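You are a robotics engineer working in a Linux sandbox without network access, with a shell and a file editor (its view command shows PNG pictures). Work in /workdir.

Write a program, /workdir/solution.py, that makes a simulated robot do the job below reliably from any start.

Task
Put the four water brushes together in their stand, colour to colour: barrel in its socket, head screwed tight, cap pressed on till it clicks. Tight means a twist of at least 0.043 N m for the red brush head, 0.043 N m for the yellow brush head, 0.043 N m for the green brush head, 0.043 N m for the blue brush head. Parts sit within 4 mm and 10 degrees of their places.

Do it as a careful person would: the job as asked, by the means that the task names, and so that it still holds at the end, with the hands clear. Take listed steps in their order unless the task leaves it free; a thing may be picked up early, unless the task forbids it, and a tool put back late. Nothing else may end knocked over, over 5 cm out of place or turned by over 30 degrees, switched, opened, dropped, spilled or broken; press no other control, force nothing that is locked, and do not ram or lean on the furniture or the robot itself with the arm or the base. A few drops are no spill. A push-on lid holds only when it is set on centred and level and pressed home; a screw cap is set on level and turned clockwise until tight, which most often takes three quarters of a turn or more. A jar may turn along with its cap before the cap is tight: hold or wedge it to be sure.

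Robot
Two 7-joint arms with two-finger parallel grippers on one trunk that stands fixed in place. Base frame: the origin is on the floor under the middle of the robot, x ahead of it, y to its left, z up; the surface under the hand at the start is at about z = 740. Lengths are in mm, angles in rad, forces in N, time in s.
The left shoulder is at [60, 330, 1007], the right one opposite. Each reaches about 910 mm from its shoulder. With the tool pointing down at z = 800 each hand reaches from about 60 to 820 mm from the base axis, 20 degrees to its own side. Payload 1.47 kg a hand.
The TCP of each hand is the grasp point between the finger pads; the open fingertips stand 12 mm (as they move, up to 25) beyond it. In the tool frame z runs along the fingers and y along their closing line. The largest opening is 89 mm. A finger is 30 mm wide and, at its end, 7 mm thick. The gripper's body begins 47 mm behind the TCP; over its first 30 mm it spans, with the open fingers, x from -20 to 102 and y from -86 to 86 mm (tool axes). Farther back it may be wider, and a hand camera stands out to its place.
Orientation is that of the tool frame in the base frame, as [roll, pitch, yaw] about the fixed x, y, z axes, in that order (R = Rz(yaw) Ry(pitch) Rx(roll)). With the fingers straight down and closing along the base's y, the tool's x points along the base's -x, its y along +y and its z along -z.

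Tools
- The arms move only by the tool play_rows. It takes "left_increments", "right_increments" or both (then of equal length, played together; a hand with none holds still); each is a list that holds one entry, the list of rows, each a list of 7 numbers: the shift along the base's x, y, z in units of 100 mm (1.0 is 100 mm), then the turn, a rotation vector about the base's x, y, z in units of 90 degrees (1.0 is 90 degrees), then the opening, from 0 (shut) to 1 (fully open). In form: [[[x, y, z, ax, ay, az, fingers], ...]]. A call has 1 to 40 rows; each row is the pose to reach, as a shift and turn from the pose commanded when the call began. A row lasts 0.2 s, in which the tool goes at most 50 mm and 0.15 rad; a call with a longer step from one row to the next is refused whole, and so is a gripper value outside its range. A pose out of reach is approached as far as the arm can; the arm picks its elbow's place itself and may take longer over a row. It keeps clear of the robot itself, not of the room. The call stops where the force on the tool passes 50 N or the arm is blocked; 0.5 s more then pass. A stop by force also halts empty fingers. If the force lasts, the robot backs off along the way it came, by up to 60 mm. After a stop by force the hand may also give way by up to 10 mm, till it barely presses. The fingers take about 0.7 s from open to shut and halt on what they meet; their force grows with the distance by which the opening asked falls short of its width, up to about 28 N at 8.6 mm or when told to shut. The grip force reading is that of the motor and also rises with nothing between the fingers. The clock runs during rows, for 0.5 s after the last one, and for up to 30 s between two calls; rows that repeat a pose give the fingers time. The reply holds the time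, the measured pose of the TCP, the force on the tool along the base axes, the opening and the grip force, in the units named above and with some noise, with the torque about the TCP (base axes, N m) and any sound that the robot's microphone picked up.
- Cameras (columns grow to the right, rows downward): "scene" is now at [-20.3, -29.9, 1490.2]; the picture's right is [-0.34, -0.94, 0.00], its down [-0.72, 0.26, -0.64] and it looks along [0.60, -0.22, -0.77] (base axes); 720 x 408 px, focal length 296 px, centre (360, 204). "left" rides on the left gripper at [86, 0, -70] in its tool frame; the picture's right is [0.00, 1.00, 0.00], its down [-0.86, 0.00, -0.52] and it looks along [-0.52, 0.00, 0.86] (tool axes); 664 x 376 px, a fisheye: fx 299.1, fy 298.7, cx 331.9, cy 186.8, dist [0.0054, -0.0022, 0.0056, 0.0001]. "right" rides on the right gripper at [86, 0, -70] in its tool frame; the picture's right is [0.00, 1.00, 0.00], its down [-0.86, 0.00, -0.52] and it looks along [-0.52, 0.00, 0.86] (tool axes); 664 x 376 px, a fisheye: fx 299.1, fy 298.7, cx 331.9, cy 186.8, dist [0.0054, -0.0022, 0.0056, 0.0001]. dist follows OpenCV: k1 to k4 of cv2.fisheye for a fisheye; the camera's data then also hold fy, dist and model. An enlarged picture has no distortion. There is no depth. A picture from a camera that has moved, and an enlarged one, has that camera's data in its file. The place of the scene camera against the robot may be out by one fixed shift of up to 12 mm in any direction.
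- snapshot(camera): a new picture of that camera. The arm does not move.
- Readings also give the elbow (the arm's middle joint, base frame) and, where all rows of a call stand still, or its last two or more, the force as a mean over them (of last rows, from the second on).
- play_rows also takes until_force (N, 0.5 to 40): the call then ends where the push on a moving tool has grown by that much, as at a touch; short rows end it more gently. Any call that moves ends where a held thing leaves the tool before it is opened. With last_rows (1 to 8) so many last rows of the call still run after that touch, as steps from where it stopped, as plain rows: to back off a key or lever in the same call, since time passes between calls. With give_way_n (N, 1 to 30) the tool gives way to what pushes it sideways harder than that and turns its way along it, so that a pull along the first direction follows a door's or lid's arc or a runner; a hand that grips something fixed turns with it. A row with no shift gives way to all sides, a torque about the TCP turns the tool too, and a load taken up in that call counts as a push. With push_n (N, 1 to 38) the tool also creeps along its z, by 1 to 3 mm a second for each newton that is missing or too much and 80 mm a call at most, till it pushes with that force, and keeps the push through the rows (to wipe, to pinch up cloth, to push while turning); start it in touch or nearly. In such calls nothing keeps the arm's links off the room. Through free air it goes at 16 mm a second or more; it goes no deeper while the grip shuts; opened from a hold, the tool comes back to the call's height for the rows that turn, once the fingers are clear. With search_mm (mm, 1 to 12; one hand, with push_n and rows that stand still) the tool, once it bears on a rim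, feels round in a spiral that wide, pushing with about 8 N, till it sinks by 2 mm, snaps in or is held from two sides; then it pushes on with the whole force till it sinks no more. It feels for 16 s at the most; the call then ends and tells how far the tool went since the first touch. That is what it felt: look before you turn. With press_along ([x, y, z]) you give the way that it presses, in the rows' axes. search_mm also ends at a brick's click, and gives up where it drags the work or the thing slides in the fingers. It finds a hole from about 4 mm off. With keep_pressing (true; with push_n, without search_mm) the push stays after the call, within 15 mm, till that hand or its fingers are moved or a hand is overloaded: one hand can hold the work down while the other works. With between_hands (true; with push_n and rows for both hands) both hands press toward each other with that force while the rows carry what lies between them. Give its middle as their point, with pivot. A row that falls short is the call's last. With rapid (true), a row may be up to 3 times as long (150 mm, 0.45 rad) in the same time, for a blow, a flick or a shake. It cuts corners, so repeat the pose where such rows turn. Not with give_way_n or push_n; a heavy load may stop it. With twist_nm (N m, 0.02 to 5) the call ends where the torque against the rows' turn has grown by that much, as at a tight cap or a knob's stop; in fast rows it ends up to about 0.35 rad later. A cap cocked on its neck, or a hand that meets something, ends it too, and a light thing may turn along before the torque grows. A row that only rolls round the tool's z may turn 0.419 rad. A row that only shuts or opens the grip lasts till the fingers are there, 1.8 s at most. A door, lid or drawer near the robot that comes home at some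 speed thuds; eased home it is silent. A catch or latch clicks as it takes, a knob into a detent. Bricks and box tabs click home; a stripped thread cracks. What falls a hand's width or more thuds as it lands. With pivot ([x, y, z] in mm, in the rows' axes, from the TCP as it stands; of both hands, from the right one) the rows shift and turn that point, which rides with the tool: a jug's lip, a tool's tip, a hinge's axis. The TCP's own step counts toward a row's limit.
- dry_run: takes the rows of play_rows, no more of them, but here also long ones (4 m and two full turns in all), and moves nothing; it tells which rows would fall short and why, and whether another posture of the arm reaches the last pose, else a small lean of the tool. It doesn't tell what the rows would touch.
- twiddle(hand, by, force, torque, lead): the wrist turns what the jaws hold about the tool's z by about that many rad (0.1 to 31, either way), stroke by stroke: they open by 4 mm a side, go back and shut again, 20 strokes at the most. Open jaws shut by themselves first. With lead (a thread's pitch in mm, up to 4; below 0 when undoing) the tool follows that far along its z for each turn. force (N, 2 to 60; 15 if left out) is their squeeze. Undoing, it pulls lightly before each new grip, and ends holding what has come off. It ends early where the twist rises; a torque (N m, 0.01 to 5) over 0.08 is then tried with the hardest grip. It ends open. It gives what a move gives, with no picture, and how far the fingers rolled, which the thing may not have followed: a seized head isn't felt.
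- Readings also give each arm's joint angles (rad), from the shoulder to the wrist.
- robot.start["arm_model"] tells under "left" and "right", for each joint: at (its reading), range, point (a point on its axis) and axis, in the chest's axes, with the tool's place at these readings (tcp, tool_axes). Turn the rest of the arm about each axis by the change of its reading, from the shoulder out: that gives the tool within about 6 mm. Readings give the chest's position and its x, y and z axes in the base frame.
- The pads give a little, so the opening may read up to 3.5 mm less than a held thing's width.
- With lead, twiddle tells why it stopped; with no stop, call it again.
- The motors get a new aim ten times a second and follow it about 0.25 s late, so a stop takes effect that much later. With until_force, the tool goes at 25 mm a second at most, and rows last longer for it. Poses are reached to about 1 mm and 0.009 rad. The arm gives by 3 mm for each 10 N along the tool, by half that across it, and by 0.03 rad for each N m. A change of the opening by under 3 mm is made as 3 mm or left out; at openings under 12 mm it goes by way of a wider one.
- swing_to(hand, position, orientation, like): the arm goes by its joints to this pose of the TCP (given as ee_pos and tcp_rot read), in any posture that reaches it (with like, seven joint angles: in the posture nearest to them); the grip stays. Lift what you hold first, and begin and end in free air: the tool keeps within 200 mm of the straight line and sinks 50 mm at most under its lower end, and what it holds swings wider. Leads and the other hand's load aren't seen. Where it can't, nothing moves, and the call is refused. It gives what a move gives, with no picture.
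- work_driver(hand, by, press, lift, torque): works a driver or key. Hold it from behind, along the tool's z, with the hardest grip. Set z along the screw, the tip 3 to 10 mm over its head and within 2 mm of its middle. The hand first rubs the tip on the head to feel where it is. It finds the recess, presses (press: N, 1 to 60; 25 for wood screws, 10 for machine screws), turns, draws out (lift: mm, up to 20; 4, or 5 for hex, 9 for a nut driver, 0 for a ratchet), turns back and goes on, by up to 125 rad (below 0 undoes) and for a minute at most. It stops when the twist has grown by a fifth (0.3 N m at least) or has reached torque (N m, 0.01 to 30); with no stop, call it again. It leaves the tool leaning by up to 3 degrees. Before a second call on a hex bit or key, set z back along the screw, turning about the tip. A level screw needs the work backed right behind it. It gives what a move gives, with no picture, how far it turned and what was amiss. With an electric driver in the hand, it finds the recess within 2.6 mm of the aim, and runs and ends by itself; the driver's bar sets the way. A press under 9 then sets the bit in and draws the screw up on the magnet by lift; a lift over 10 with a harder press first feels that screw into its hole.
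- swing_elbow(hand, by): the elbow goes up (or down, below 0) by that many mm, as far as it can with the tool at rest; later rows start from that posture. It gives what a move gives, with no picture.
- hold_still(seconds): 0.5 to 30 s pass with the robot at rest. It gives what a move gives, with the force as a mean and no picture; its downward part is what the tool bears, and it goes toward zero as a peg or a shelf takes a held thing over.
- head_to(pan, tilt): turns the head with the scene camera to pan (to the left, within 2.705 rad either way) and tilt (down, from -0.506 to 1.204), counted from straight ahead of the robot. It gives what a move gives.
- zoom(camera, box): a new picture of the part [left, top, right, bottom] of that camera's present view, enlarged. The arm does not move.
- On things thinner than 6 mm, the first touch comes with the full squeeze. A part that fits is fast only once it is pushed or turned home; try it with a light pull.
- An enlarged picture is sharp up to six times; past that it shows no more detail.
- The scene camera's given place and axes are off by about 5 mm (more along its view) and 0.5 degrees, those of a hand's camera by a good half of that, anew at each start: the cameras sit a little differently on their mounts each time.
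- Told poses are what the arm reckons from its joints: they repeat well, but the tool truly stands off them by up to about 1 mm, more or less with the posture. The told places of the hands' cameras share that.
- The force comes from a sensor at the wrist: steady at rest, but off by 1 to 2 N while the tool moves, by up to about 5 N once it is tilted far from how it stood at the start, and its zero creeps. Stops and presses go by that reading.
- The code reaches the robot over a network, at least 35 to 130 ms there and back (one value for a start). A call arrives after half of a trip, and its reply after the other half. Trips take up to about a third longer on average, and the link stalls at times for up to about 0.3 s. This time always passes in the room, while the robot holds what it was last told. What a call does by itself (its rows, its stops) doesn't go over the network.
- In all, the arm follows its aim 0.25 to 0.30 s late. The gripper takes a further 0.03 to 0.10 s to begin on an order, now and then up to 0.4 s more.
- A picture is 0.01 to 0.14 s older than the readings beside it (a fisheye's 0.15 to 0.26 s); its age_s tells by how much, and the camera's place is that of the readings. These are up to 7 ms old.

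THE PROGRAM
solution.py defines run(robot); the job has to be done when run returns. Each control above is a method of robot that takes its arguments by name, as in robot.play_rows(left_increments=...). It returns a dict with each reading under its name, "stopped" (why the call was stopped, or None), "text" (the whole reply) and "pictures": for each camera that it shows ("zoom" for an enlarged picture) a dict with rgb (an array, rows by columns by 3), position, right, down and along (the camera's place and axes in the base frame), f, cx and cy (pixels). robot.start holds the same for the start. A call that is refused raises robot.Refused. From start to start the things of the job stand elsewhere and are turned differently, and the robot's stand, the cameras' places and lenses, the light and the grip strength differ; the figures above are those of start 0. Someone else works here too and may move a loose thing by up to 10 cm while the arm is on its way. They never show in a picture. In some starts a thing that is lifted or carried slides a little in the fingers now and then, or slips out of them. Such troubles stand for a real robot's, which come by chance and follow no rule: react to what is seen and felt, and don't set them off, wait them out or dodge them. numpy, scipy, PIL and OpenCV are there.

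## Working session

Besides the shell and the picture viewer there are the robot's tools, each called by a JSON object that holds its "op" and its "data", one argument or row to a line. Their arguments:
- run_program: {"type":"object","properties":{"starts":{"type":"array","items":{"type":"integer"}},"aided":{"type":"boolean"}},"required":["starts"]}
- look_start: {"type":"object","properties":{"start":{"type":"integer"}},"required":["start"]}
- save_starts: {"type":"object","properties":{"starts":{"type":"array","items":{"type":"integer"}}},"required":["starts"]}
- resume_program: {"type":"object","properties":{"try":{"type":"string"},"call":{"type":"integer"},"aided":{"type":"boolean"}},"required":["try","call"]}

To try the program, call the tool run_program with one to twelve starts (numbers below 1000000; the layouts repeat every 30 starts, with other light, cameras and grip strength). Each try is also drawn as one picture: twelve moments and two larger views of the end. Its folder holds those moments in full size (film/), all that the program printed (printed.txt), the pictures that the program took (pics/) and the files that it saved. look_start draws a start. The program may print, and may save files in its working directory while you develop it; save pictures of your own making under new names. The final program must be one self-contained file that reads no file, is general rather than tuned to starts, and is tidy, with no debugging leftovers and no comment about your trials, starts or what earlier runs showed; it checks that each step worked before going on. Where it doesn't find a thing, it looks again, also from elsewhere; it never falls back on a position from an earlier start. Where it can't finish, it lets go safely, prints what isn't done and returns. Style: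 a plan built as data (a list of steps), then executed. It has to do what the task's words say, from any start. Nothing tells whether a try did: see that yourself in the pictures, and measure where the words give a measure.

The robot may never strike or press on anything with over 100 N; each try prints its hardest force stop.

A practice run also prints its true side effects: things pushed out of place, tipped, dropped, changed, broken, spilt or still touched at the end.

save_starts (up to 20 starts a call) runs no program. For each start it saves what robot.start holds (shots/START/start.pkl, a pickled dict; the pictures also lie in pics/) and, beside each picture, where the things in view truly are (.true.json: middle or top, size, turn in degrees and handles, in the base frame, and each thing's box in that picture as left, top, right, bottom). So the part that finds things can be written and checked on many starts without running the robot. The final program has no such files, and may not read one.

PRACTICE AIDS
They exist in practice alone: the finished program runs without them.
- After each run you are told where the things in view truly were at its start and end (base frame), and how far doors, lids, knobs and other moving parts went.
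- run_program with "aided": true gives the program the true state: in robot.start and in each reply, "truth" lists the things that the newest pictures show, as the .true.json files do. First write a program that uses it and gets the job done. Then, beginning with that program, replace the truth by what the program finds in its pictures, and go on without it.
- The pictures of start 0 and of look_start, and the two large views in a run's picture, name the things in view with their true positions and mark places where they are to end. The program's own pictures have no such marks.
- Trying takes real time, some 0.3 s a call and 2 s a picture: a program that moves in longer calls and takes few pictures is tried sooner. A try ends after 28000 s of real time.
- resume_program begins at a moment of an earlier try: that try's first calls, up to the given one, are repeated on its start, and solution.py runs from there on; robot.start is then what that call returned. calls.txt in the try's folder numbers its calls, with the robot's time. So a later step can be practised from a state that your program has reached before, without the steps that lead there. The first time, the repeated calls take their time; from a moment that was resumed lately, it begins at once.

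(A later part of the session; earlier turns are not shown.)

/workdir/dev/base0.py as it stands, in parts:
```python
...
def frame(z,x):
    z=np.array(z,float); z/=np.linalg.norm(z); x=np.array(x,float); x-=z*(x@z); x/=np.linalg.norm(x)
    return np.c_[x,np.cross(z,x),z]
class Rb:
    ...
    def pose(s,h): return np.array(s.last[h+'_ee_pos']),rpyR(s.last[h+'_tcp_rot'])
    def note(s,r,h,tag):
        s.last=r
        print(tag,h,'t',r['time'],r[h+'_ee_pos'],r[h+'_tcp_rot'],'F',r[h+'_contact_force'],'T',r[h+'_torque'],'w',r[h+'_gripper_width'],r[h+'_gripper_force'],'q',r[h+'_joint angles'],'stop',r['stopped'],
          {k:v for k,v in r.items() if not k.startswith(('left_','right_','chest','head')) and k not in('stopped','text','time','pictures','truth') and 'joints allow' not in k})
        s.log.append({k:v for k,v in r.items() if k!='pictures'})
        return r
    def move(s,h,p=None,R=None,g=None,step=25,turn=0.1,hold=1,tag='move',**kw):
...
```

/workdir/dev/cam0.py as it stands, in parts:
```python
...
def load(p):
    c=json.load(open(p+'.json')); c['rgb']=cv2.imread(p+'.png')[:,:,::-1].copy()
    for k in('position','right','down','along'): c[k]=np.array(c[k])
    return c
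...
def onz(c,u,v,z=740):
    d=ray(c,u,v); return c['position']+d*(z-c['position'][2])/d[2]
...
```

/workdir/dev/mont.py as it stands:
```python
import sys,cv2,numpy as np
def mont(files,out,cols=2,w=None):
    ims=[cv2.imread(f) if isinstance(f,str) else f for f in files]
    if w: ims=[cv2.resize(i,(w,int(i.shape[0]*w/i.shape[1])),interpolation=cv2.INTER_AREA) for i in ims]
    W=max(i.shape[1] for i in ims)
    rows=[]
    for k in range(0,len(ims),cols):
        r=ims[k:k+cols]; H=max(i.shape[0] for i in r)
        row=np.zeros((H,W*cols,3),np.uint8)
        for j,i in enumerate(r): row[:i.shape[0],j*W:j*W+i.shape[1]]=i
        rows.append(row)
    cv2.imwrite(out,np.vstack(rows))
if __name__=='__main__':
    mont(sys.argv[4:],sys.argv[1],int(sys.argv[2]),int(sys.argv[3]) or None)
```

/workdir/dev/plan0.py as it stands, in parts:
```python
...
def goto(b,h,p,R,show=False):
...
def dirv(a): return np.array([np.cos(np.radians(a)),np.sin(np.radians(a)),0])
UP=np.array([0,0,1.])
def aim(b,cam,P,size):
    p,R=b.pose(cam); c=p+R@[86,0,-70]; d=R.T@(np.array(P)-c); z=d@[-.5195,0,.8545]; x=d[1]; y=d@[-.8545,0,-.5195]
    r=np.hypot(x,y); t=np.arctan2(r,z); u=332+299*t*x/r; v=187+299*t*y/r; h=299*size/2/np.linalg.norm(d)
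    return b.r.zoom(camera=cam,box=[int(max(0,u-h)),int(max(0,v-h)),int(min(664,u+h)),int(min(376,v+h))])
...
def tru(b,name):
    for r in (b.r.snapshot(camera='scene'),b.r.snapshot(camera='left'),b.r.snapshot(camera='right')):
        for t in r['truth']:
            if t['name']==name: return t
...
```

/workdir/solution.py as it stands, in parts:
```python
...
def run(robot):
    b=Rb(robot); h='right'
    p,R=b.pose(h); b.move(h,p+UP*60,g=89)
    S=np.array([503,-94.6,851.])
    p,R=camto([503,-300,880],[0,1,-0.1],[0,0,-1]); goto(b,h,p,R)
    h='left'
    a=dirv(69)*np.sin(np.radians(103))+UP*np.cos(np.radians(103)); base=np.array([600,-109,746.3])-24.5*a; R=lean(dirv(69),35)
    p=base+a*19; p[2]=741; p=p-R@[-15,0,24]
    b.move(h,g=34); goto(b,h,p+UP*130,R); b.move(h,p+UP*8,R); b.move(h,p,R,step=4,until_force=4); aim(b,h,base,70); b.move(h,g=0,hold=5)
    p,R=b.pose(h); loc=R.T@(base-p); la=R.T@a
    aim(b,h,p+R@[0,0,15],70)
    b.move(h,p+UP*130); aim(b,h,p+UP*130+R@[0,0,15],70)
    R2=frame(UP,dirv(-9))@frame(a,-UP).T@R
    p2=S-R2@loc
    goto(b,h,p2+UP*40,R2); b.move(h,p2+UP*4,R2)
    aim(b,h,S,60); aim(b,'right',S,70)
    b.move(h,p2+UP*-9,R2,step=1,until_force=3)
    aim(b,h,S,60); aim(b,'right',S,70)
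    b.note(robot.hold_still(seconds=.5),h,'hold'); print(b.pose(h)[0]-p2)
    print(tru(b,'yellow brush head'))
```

```bash
cd /workdir; d=$(ls -d runs/*/ | tail -1); cut -c1-190 $d/printed.txt; python3 /workdir/dev/mont.py /tmp/m.png 4 380 $d/pics/*zoom.png
```

```text
move right t 33.5 [437.5, -84.2, 919.5] [-3.128, 1.051, 2.998] F [0.5, -0.1, 0.2] T [0.03, 0.09, 0.01] w 88.8 0.0 q [-0.597, -1.059, 1.634, 2.721, 0.571, 0.049, -2.3] stop None {}
try [-1.01  0.25  0.99  2.25  0.89  1.02  0.94] 65.0 65.0 23.0 15.0
swing right t 38.0 [502.8, -191.9, 906.9] [3.14, 0.923, -1.572] F [0.3, -0.1, -0.2] T [0.04, 0.02, 0.02] w 88.8 0.1 q [-0.963, 0.23, 0.935, 2.25, 0.902, 1.028, 0.937] stop None {}
move left t 39.5 [380.0, 149.8, 1000.0] [-2.899, 0.543, 2.482] F [0.0, -0.1, 0.3] T [0.02, 0.01, 0.0] w 33.6 0.0 q [1.585, -1.429, -0.993, 2.653, -1.035, 1.112, -2.683] stop None {}
try [ 0.92  0.94 -0.77  1.13  1.23  1.43 -1.86] 150.0 150.0 144.0 0.0
swing left t 42.9 [598.6, -112.7, 899.2] [-3.14, -0.613, -1.941] F [0.1, 0.0, 0.1] T [0.0, 0.0, 0.01] w 33.6 0.1 q [0.887, 0.916, -0.688, 1.136, 1.175, 1.395, -1.852] stop None {}
move left t 44.8 [598.4, -112.2, 776.9] [-3.14, -0.611, -1.941] F [-0.1, 0.3, 0.1] T [-0.03, -0.03, 0.03] w 33.6 0.1 q [0.873, 1.08, -0.614, 1.178, 1.264, 1.243, -1.993] stop None {}
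move left t 46.0 [598.6, -112.6, 769.0] [-3.138, -0.611, -1.941] F [0.0, 0.4, 0.1] T [-0.05, -0.01, 0.02] w 33.6 0.1 q [0.867, 1.093, -0.607, 1.173, 1.267, 1.234, -1.998] stop None {}
move left t 48.1 [598.5, -112.5, 769.0] [-3.138, -0.611, -1.941] F [-0.1, 0.4, 0.3] T [-0.04, 0.01, 0.01] w 16.8 26.9 q [0.867, 1.093, -0.607, 1.173, 1.267, 1.234, -1.998] stop None {}
move left t 50.3 [598.8, -112.0, 899.0] [-3.138, -0.611, -1.941] F [0.1, 0.1, -0.1] T [-0.03, 0.01, 0.0] w 16.8 27.6 q [0.88, 0.909, -0.668, 1.141, 1.159, 1.384, -1.852] stop None {}
try [ 1.77  0.43 -0.86  2.15 -1.83  0.55 -0.59] 120.0 135.0 146.0 39.0
swing left t 54.8 [481.6, -91.4, 906.3] [3.126, 1.185, 2.97] F [0.1, 0.0, 0.3] T [0.0, 0.06, -0.01] w 16.8 27.6 q [1.758, 0.428, -0.848, 2.15, -1.817, 0.562, -0.599] stop None {}
move left t 56.0 [482.1, -91.2, 870.3] [3.126, 1.185, 2.97] F [-0.2, 0.1, 0.6] T [0.01, 0.07, 0.0] w 16.8 28.5 q [1.716, 0.525, -0.799, 2.131, -1.864, 0.557, -0.476] stop None {}
move left t 58.6 [482.1, -91.5, 865.8] [3.133, 1.188, 2.978] F [-0.1, 0.0, 0.4] T [0.0, 0.05, -0.01] w 16.8 27.8 q [1.73, 0.55, -0.817, 2.126, -1.869, 0.546, -0.449] stop stopped in row 9 (l
hold left t 59.9 [482.1, -91.5, 865.7] [3.133, 1.188, 2.978] F [-0.2, 0.1, 0.4] T [0.0, 0.05, -0.01] w 16.8 28.0 q [1.73, 0.55, -0.817, 2.126, -1.869, 0.546, -0.449] stop None {}
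[ 0.07761706 -0.37043189 -0.98605169]
{'name': 'yellow brush head', 'centre': [501.0, -95.0, 882.0], 'size': [17.0, 17.0, 49.0], 'yaw': -171.0, 'tilt': 7, 'foot_top_z': [856.0, 907.0]}
```

View /tmp/m.png

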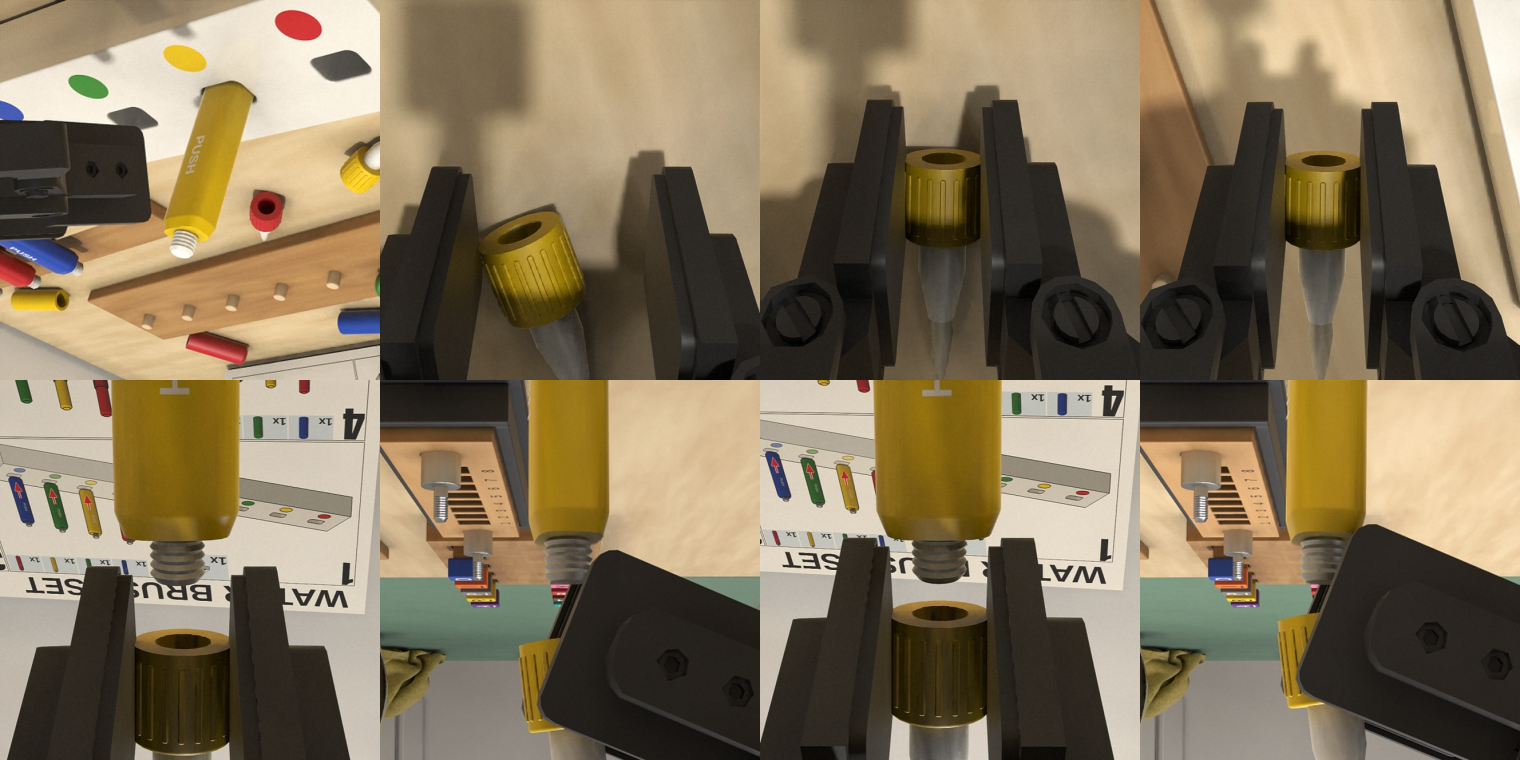

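```bash
cd /workdir; python3 - <<'E'
exec(open('/workdir/dev/sh.py').read())
c=load('runs/011_start0/pics/003_zoom'); k=664/560
A=onz(c,(1337-1120)*k,318*k,750); B=onz(c,(1501-1120)*k,258*k,741); print(A,B,np.degrees(np.arctan2(*(B-A)[1::-1])))
E
sed -i 's/dirv(69)/dirv(102)/g; s/np.array(\[600,-109,746.3\])/np.array([600,-109,746.0])/; s/p=base+a\*19/p=base+a*16/' solution.py
```

```text
[ 610.184 -124.842  750.   ] [598.529 -84.89  741.   ] 106.26464393097659
```

{"op": "resume_program", "data": {
  "try": "runs/012_start0",
  "call": 30,
  "aided": true
}}

```text
start 0: the program ran to its end; ended at 61 s after 22 calls; force stops 0; side effects: yellow head is still touched; picture: runs/014_start0/film.png
truly, at the start (base frame, mm): brush stand middle [492.0, -121.0, 760.0], turned -99.0 degrees; red brush barrel middle [547.0, -413.0, 764.0], turned -90.0 degrees; yellow brush barrel middle [547.0, -310.0, 764.0], turned -90.0 degrees; green brush barrel middle [547.0, -465.0, 764.0], turned -90.0 degrees; blue brush barrel middle [547.0, -361.0, 764.0], turned -90.0 degrees; red brush head middle [625.0, -221.0, 748.0], turned -123.0 degrees; red brush cap middle [746.0, -410.0, 747.0], turned -62.0 degrees; yellow brush head middle [600.0, -109.0, 746.0], turned 69.0 degrees; yellow brush cap middle [635.0, -485.0, 748.0], turned -19.0 degrees; green brush head middle [719.0, -94.0, 754.0], turned 15.0 degrees; green brush cap middle [705.0, -178.0, 756.0], turned 131.0 degrees; blue brush head middle [417.0, -426.0, 748.0], turned 97.0 degrees; blue brush cap middle [750.0, -255.0, 748.0], turned -14.0 degrees; barrel board middle [545.0, -387.0, 748.0], turned -90.0 degrees; stamp frame middle [555.0, 223.0, 774.0], turned -90.0 degrees
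truly, at the end (base frame, mm): brush stand middle [492.0, -121.0, 760.0], turned -99.0 degrees; red brush barrel middle [547.0, -413.0, 764.0], turned -90.0 degrees; yellow brush barrel middle [504.0, -95.0, 800.0], turned -99.0 degrees; green brush barrel middle [547.0, -465.0, 764.0], turned -90.0 degrees; blue brush barrel middle [547.0, -361.0, 764.0], turned -90.0 degrees; red brush head middle [625.0, -221.0, 748.0], turned -123.0 degrees; red brush cap middle [746.0, -410.0, 747.0], turned -62.0 degrees; yellow brush head middle [502.0, -95.0, 875.0], turned -178.0 degrees; yellow brush cap middle [635.0, -485.0, 748.0], turned -19.0 degrees; green brush head middle [719.0, -94.0, 754.0], turned 15.0 degrees; green brush cap middle [705.0, -178.0, 756.0], turned 131.0 degrees; blue brush head middle [417.0, -426.0, 748.0], turned 97.0 degrees; blue brush cap middle [750.0, -255.0, 748.0], turned -14.0 degrees; peg board middle [685.0, -248.0, 749.0], turned -90.0 degrees; barrel board middle [545.0, -387.0, 748.0], turned -90.0 degrees; stamp frame middle [555.0, 223.0, 774.0], turned -90.0 degrees
0.899, 1.031, 0.937] stop None {}
move left t 39.5 [380.1, 149.6, 1000.0] [-2.899, 0.543, 2.482] F [0.2, 0.2, -0.1] T [-0.03, 0.01, -0.02] w 33.6 0.1 q [1.585, -1.429, -0.993, 2.653, -1.035, 1.112, -2.683] stop None {}
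try [ 1.3   0.88 -1.03  1.53  1.45  1.07 -1.52] 150.0 150.0 74.0 0.0
swing left t 43.0 [601.3, -115.9, 899.4] [-3.138, -0.611, -1.365] F [0.1, 0.2, 0.3] T [0.0, 0.02, -0.01] w 33.6 0.1 q [1.264, 0.833, -0.956, 1.527, 1.393, 1.025, -1.517] stop None {}
move left t 44.9 [601.5, -115.4, 777.4] [-3.136, -0.611, -1.367] F [0.1, 0.0, 0.2] T [0.01, 0.02, -0.01] w 33.6 0.1 q [1.185, 1.009, -0.808, 1.522, 1.587, 0.908, -1.696] stop None {}
move left t 46.1 [601.2, -115.8, 769.6] [-3.136, -0.611, -1.367] F [-0.1, 0.2, 0.5] T [0.01, 0.0, 0.0] w 33.6 0.0 q [1.178, 1.021, -0.798, 1.517, 1.597, 0.899, -1.705] stop None {}
move left t 48.2 [601.2, -115.7, 769.6] [-3.136, -0.611, -1.367] F [0.0, 0.2, 0.4] T [0.0, 0.01, -0.01] w 16.8 27.6 q [1.178, 1.021, -0.798, 1.517, 1.597, 0.899, -1.705] stop None {}
move left t 50.4 [601.1, -115.8, 899.2] [3.14, -0.609, -1.361] F [-0.1, 0.0, 0.3] T [0.02, -0.01, 0.01] w 16.8 28.1 q [1.262, 0.833, -0.955, 1.527, 1.389, 1.026, -1.513] stop None {}
try [ 1.86  0.49 -0.97  2.15 -1.81  0.49 -0.55] 125.0 132.0 121.0 33.0
swing left t 55.0 [481.6, -91.7, 903.8] [3.129, 1.188, 2.969] F [-0.2, 0.1, 0.3] T [0.0, 0.04, -0.01] w 16.8 28.5 q [1.829, 0.475, -0.934, 2.147, -1.82, 0.513, -0.56] stop None {}
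move left t 56.2 [481.8, -91.3, 867.1] [3.129, 1.188, 2.969] F [-0.3, 0.2, 0.3] T [-0.01, 0.03, -0.02] w 16.8 27.4 q [1.777, 0.572, -0.874, 2.126, -1.871, 0.511, -0.431] stop None {}
move left t 58.9 [481.9, -91.6, 861.7] [3.129, 1.188, 2.969] F [-0.1, -0.1, 0.9] T [0.01, 0.03, 0.02] w 16.8 27.4 q [1.77, 0.586, -0.864, 2.121, -1.878, 0.511, -0.415] stop stopped in row 9 (left hand): the force on the tool changed by as much as was asked; the commanded pose now lies on the row's line, as far along as the tool got {'stopped in row 9 (left hand)': "the force on the tool changed by as much as was asked; the commanded pose now lies on the row's line, as far along as the tool got"}
hold left t 60.2 [481.9, -91.6, 861.8] [3.131, 1.188, 2.969] F [-0.3, 0.0, 0.8] T [0.0, 0.03, 0.01] w 16.8 28.3 q [1.77, 0.586, -0.864, 2.121, -1.878, 0.511, -0.415] stop None {}
[ 0.06621056 -0.57436236 -1.76243474]
{'name': 'yellow brush head', 'centre': [502.0, -95.0, 875.0], 'size': [17.0, 17.0, 49.0], 'yaw': -178.0, 'tilt': 3, 'foot_top_z': [850.0, 900.0]}
```

```bash
cd /workdir; d=$(ls -d runs/*/ | tail -1); python3 /workdir/dev/mont.py /tmp/m.png 4 380 $(ls $d/pics/*zoom.png | tail -7)
```

```text
(no output)
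```

View /tmp/m.png

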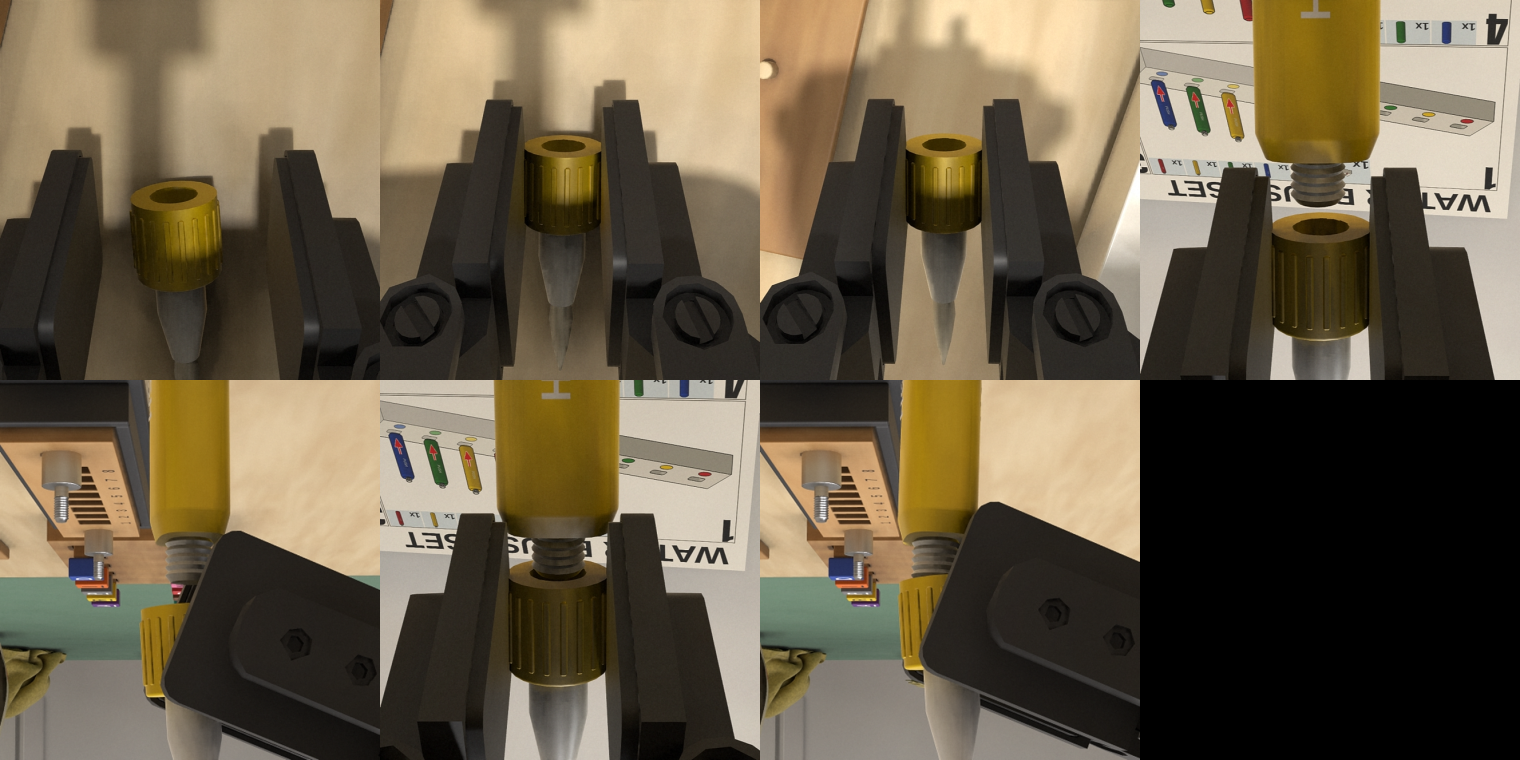

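```bash
cd /workdir; tail -3 runs/014_start0/calls.txt; cat dev/base0.py dev/kin0.py dev/plan0.py > solution.py; cat >> solution.py <<'E'
def run(robot):
    b=Rb(robot); h='left'; b.g[h]=0
    S=np.array([503,-94.6,851.])
    p,R=b.pose(h)
    b.move(h,p+UP*3); b.move(h,p+UP*3+[1.2,0,0]); aim(b,h,S,50); aim(b,'right',S,50)
    b.move(h,p+UP*-8+[1.2,0,0],step=1,until_force=4); aim(b,h,S,50); aim(b,'right',S,50); print(tru(b,'yellow brush head'))
    b.move(h,hold=4,push_n=5,press_along=[0,0,-1]); aim(b,h,S,50); aim(b,'right',S,50); print(tru(b,'yellow brush head'))
    b.move(h,g=34,hold=4); aim(b,h,S,50); aim(b,'right',S,50); print(tru(b,'yellow brush head'))
E
```

```text
50 60.3 s snapshot
51 60.4 s snapshot
52 60.5 s snapshot
```

{"op": "resume_program", "data": {
  "try": "runs/014_start0",
  "call": 51,
  "aided": true
}}

```text
start 0: the program ran to its end; ended at 70 s after 22 calls; force stops 0; side effects: none; picture: runs/015_start0/film.png
truly, at the start (base frame, mm): brush stand middle [492.0, -121.0, 760.0], turned -99.0 degrees; red brush barrel middle [547.0, -413.0, 764.0], turned -90.0 degrees; yellow brush barrel middle [547.0, -310.0, 764.0], turned -90.0 degrees; green brush barrel middle [547.0, -465.0, 764.0], turned -90.0 degrees; blue brush barrel middle [547.0, -361.0, 764.0], turned -90.0 degrees; red brush head middle [625.0, -221.0, 748.0], turned -123.0 degrees; red brush cap middle [746.0, -410.0, 747.0], turned -62.0 degrees; yellow brush head middle [600.0, -109.0, 746.0], turned 69.0 degrees; yellow brush cap middle [635.0, -485.0, 748.0], turned -19.0 degrees; green brush head middle [719.0, -94.0, 754.0], turned 15.0 degrees; green brush cap middle [705.0, -178.0, 756.0], turned 131.0 degrees; blue brush head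 middle [417.0, -426.0, 748.0], turned 97.0 degrees; blue brush cap middle [750.0, -255.0, 748.0], turned -14.0 degrees; barrel board middle [545.0, -387.0, 748.0], turned -90.0 degrees; stamp frame middle [555.0, 223.0, 774.0], turned -90.0 degrees
truly, at the end (base frame, mm): brush stand middle [492.0, -122.0, 760.0], turned -99.0 degrees; red brush barrel middle [547.0, -413.0, 764.0], turned -90.0 degrees; yellow brush barrel middle [503.0, -95.0, 799.0], turned -99.0 degrees; green brush barrel middle [547.0, -465.0, 764.0], turned -90.0 degrees; blue brush barrel middle [547.0, -361.0, 764.0], turned -90.0 degrees; red brush head middle [625.0, -221.0, 748.0], turned -123.0 degrees; red brush cap middle [746.0, -410.0, 747.0], turned -62.0 degrees; yellow brush head middle [503.0, -95.0, 872.0], turned 156.0 degrees; yellow brush cap middle [635.0, -485.0, 748.0], turned -19.0 degrees; green brush head middle [719.0, -94.0, 754.0], turned 15.0 degrees; green brush cap middle [705.0, -178.0, 756.0], turned 131.0 degrees; blue brush head middle [417.0, -426.0, 748.0], turned 97.0 degrees; blue brush cap middle [750.0, -255.0, 748.0], turned -14.0 degrees; peg board middle [685.0, -248.0, 749.0], turned -90.0 degrees; barrel board middle [545.0, -387.0, 748.0], turned -90.0 degrees; stamp frame middle [555.0, 223.0, 774.0], turned -90.0 degrees
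move left t 61.5 [481.8, -91.4, 864.4] [3.135, 1.183, 2.974] F [-0.4, 0.0, 0.1] T [0.0, 0.0, 0.01] w 16.8 27.9 q [1.758, 0.565, -0.852, 2.126, -1.874, 0.518, -0.433] stop None {}
move left t 62.5 [483.2, -90.5, 864.6] [3.133, 1.183, 2.974] F [-0.2, 0.0, 0.5] T [0.01, 0.05, 0.0] w 16.8 27.6 q [1.754, 0.567, -0.852, 2.124, -1.878, 0.517, -0.431] stop None {}
move left t 64.8 [482.4, -91.0, 861.5] [3.133, 1.183, 2.972] F [-0.5, 0.2, 1.1] T [0.0, 0.04, -0.02] w 16.8 27.8 q [1.749, 0.574, -0.845, 2.122, -1.88, 0.518, -0.422] stop stopped in row 7 (left hand): the force on the tool changed by as much as was asked; the commanded pose now lies on the row's line, as far along as the tool got {'stopped in row 7 (left hand)': "the force on the tool changed by as much as was asked; the commanded pose now lies on the row's line, as far along as the tool got"}
{'name': 'yellow brush head', 'centre': [502.0, -95.0, 875.0], 'size': [17.0, 17.0, 49.0], 'yaw': -177.0, 'tilt': 4, 'foot_top_z': [850.0, 900.0]}
move left t 66.9 [482.6, -91.5, 861.2] [3.138, 1.187, 2.978] F [-1.5, 0.0, 4.6] T [-0.01, 0.04, 0.0] w 16.8 27.9 q [1.749, 0.578, -0.843, 2.121, -1.885, 0.522, -0.415] stop None {}
{'name': 'yellow brush head', 'centre': [502.0, -95.0, 875.0], 'size': [17.0, 17.0, 49.0], 'yaw': -177.0, 'tilt': 4, 'foot_top_z': [849.0, 900.0]}
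move left t 69.7 [482.4, -91.3, 861.3] [3.138, 1.187, 2.976] F [-0.2, 0.2, 0.4] T [-0.01, 0.05, -0.02] w 33.9 0.0 q [1.749, 0.576, -0.843, 2.122, -1.885, 0.524, -0.417] stop None {}
{'name': 'yellow brush head', 'centre': [503.0, -95.0, 872.0], 'size': [17.0, 17.0, 49.0], 'yaw': 156.0, 'tilt': 0, 'foot_top_z': [848.0, 897.0]}
```

```bash
cd /workdir; d=$(ls -d runs/*/ | tail -1); cut -c1-130 $d/printed.txt | head -4; python3 /workdir/dev/mont.py /tmp/m.png 4 380 $(ls $d/pics/*zoom.png | tail -8)
```

```text
move left t 61.5 [481.8, -91.4, 864.4] [3.135, 1.183, 2.974] F [-0.4, 0.0, 0.1] T [0.0, 0.0, 0.01] w 16.8 27.9 q [1.758, 0.565, -0
move left t 62.5 [483.2, -90.5, 864.6] [3.133, 1.183, 2.974] F [-0.2, 0.0, 0.5] T [0.01, 0.05, 0.0] w 16.8 27.6 q [1.754, 0.567, -
move left t 64.8 [482.4, -91.0, 861.5] [3.133, 1.183, 2.972] F [-0.5, 0.2, 1.1] T [0.0, 0.04, -0.02] w 16.8 27.8 q [1.749, 0.574, 
{'name': 'yellow brush head', 'centre': [502.0, -95.0, 875.0], 'size': [17.0, 17.0, 49.0], 'yaw': -177.0, 'tilt': 4, 'foot_top_z':
```

View /tmp/m.png

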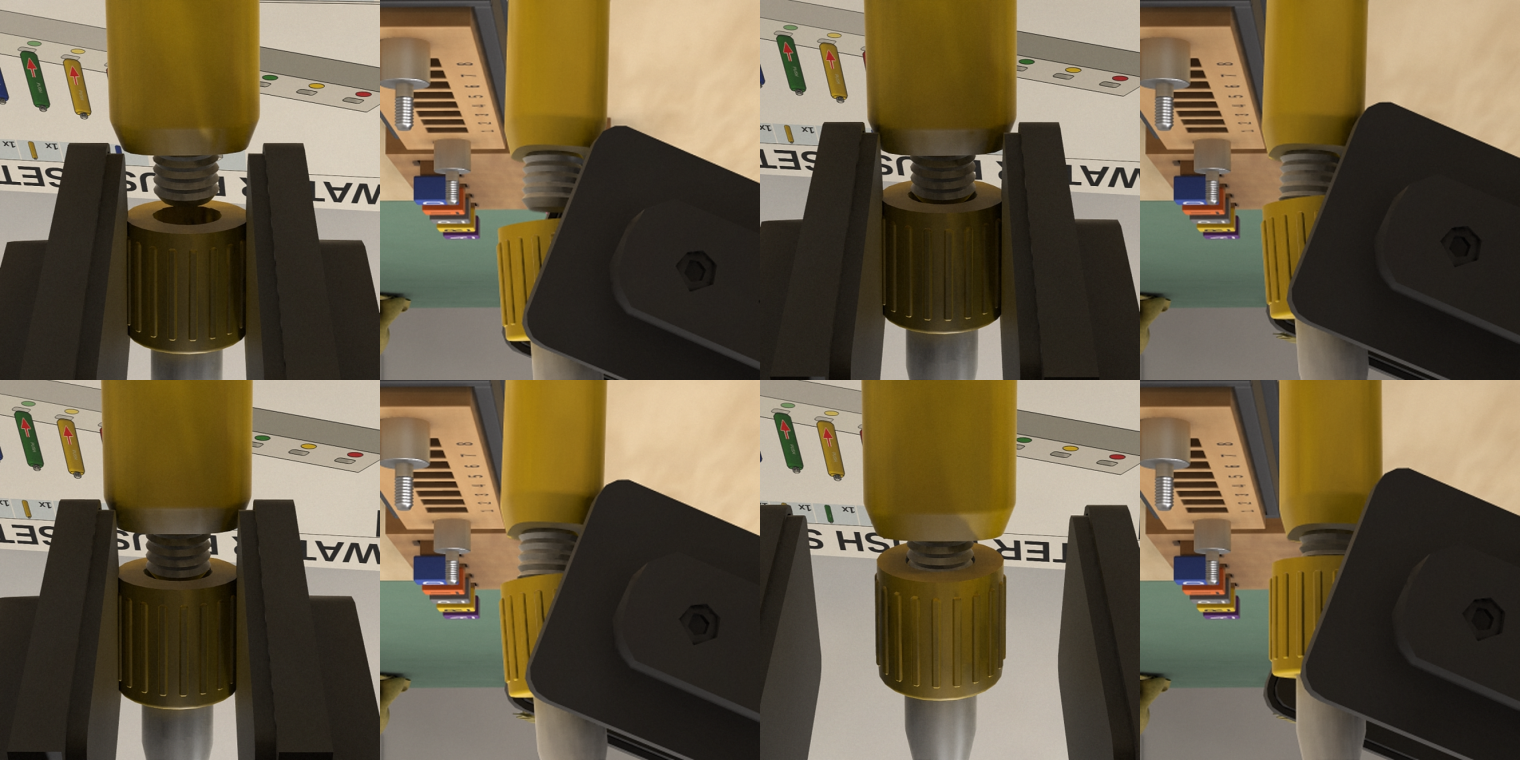

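```bash
cd /workdir; tail -1 runs/015_start0/calls.txt; cat dev/base0.py dev/kin0.py dev/plan0.py > solution.py; cat >> solution.py <<'E'
def run(robot):
    b=Rb(robot); h='left'
    S=np.array([503,-95,851.])
    p,R=b.pose(h); b.move(h,p-R[:,2]*50)
    R=frame(-UP,dirv(120)); p=S+UP*25
    goto(b,h,p+UP*70,R); b.move(h,p+UP*10,R,g=30); b.move(h,p,R,step=4,until_force=4); aim(b,h,S,50); aim(b,'right',S,50)
    for i in range(6):
        r=b.note(robot.twiddle(hand=h,by=4,lead=1.8,torque=0.05),h,'tw'); aim(b,'right',S,50); t=tru(b,'yellow brush head'); print(t['centre'],t['yaw'],t['tilt'])
E
```

```text
73 70.2 s snapshot
```

{"op": "resume_program", "data": {
  "try": "runs/015_start0",
  "call": 72,
  "aided": true
}}

```text
start 0: the program ran to its end; ended at 187 s after 36 calls; force stops 0; side effects: none; picture: runs/016_start0/film.png
truly, at the start (base frame, mm): brush stand middle [492.0, -121.0, 760.0], turned -99.0 degrees; red brush barrel middle [547.0, -413.0, 764.0], turned -90.0 degrees; yellow brush barrel middle [547.0, -310.0, 764.0], turned -90.0 degrees; green brush barrel middle [547.0, -465.0, 764.0], turned -90.0 degrees; blue brush barrel middle [547.0, -361.0, 764.0], turned -90.0 degrees; red brush head middle [625.0, -221.0, 748.0], turned -123.0 degrees; red brush cap middle [746.0, -410.0, 747.0], turned -62.0 degrees; yellow brush head middle [600.0, -109.0, 746.0], turned 69.0 degrees; yellow brush cap middle [635.0, -485.0, 748.0], turned -19.0 degrees; green brush head middle [719.0, -94.0, 754.0], turned 15.0 degrees; green brush cap middle [705.0, -178.0, 756.0], turned 131.0 degrees; blue brush head middle [417.0, -426.0, 748.0], turned 97.0 degrees; blue brush cap middle [750.0, -255.0, 748.0], turned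 -14.0 degrees; barrel board middle [545.0, -387.0, 748.0], turned -90.0 degrees; stamp frame middle [555.0, 223.0, 774.0], turned -90.0 degrees
truly, at the end (base frame, mm): brush stand middle [492.0, -122.0, 760.0], turned -99.0 degrees; red brush barrel middle [547.0, -413.0, 764.0], turned -90.0 degrees; yellow brush barrel middle [503.0, -95.0, 799.0], turned -103.0 degrees; green brush barrel middle [547.0, -465.0, 764.0], turned -90.0 degrees; blue brush barrel middle [547.0, -361.0, 764.0], turned -90.0 degrees; red brush head middle [625.0, -221.0, 748.0], turned -123.0 degrees; yellow brush head middle [503.0, -95.0, 868.0], turned 151.0 degrees; yellow brush cap middle [635.0, -485.0, 748.0], turned -19.0 degrees; green brush head middle [719.0, -94.0, 754.0], turned 15.0 degrees; green brush cap middle [705.0, -178.0, 756.0], turned 131.0 degrees; blue brush head middle [417.0, -426.0, 748.0], turned 97.0 degrees; blue brush cap middle [750.0, -255.0, 748.0], turned -14.0 degrees; peg board middle [685.0, -248.0, 749.0], turned -90.0 degrees; barrel board middle [545.0, -387.0, 748.0], turned -90.0 degrees; stamp frame middle [555.0, 223.0, 774.0], turned -90.0 degrees; thumb nut middle [680.0, 202.0, 756.0], turned 90.0 degrees
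move left t 71.4 [437.2, -83.5, 877.1] [3.138, 1.187, 2.977] F [-0.3, 0.0, 0.3] T [0.0, 0.03, -0.01] w 33.9 0.0 q [1.876, 0.424, -0.857, 2.258, -1.822, 0.635, -0.496] stop None {}
try [ 1.35  0.67 -0.85  1.38  0.51  1.31  2.57] 106.0 206.0 101.0 0.0
swing left t 75.7 [503.0, -94.9, 946.5] [3.14, 0.0, 2.095] F [-0.1, 0.0, 0.2] T [-0.01, -0.01, 0.0] w 33.9 0.1 q [1.326, 0.651, -0.806, 1.388, 0.469, 1.299, 2.594] stop None {}
move left t 77.1 [502.9, -95.2, 885.7] [3.14, 0.0, 2.095] F [0.0, 0.2, 0.2] T [-0.05, 0.0, 0.01] w 30.1 0.0 q [1.326, 0.7, -0.768, 1.487, 0.506, 1.161, 2.566] stop None {}
move left t 78.6 [502.6, -95.1, 875.8] [3.14, 0.0, 2.095] F [-0.3, 0.4, 0.2] T [-0.07, -0.05, 0.01] w 30.1 0.2 q [1.325, 0.709, -0.759, 1.501, 0.515, 1.138, 2.562] stop None {}
tw left t 88.1 [503.3, -95.4, 874.9] [-3.14, 0.003, -1.906] F [0.0, 0.4, 0.3] T [-0.07, 0.01, 0.0] w 25.9 0.1 q [0.595, 0.583, 0.22, 1.518, -0.141, 1.058, -1.056] stop None {'fingers rolled': 3.997, 'strokes': 2}
[503.0, -95.0, 871.0] -73.0 0
tw left t 106.5 [503.2, -94.4, 874.6] [-3.142, -0.003, -2.749] F [0.1, 0.0, 0.0] T [0.0, 0.01, 0.0] w 25.9 0.1 q [0.429, 0.613, 0.435, 1.517, -0.276, 1.073, -1.822] stop None {'fingers rolled': 3.997, 'strokes': 3}
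[503.0, -95.0, 870.0] 58.0 0
tw left t 123.7 [502.5, -94.6, 873.6] [-3.142, -0.003, 2.702] F [0.3, 0.3, -0.2] T [-0.05, 0.04, 0.0] w 25.9 0.0 q [0.295, 0.665, 0.627, 1.508, -0.415, 1.108, -2.574] stop None {'fingers rolled': 3.997, 'strokes': 2}
[503.0, -95.0, 869.0] -170.0 0
tw left t 150.4 [502.5, -94.4, 873.3] [3.136, 0.0, -1.291] F [-0.1, -0.1, -0.2] T [0.01, 0.0, 0.0] w 25.9 0.3 q [0.56, 0.586, 0.262, 1.522, -0.161, 1.058, -0.433] stop None {'fingers rolled': 3.997, 'strokes': 3}
[503.0, -95.0, 868.0] -39.0 0
tw left t 174.8 [503.2, -95.5, 872.9] [3.138, -0.004, -1.134] F [0.0, -0.1, -0.1] T [0.0, -0.01, 0.0] w 25.9 0.0 q [0.569, 0.586, 0.251, 1.525, -0.154, 1.047, -0.278] stop the twist at the wrist rose to the torque asked for {'fingers rolled': 2.775, 'strokes': 4}
[503.0, -95.0, 868.0] 151.0 0
tw left t 186.5 [503.2, -95.9, 873.0] [3.138, -0.005, -1.232] F [-0.1, -0.2, -0.5] T [0.02, -0.01, -0.01] w 25.9 0.1 q [0.555, 0.588, 0.271, 1.522, -0.166, 1.051, -0.368] stop the twist at the wrist rose to the torque asked for {'fingers rolled': 0.017, 'strokes': 2}
[503.0, -95.0, 868.0] 151.0 0
```

```bash
cd /workdir; d=$(ls -d runs/*/ | tail -1); cut -c1-130 $d/printed.txt | head -5; python3 /workdir/dev/mont.py /tmp/m.png 4 380 $(ls $d/pics/*zoom.png | tail -8)
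```

```text
move left t 71.4 [437.2, -83.5, 877.1] [3.138, 1.187, 2.977] F [-0.3, 0.0, 0.3] T [0.0, 0.03, -0.01] w 33.9 0.0 q [1.876, 0.424, -
try [ 1.35  0.67 -0.85  1.38  0.51  1.31  2.57] 106.0 206.0 101.0 0.0
swing left t 75.7 [503.0, -94.9, 946.5] [3.14, 0.0, 2.095] F [-0.1, 0.0, 0.2] T [-0.01, -0.01, 0.0] w 33.9 0.1 q [1.326, 0.651, -0
move left t 77.1 [502.9, -95.2, 885.7] [3.14, 0.0, 2.095] F [0.0, 0.2, 0.2] T [-0.05, 0.0, 0.01] w 30.1 0.0 q [1.326, 0.7, -0.768,
move left t 78.6 [502.6, -95.1, 875.8] [3.14, 0.0, 2.095] F [-0.3, 0.4, 0.2] T [-0.07, -0.05, 0.01] w 30.1 0.2 q [1.325, 0.709, -0
```

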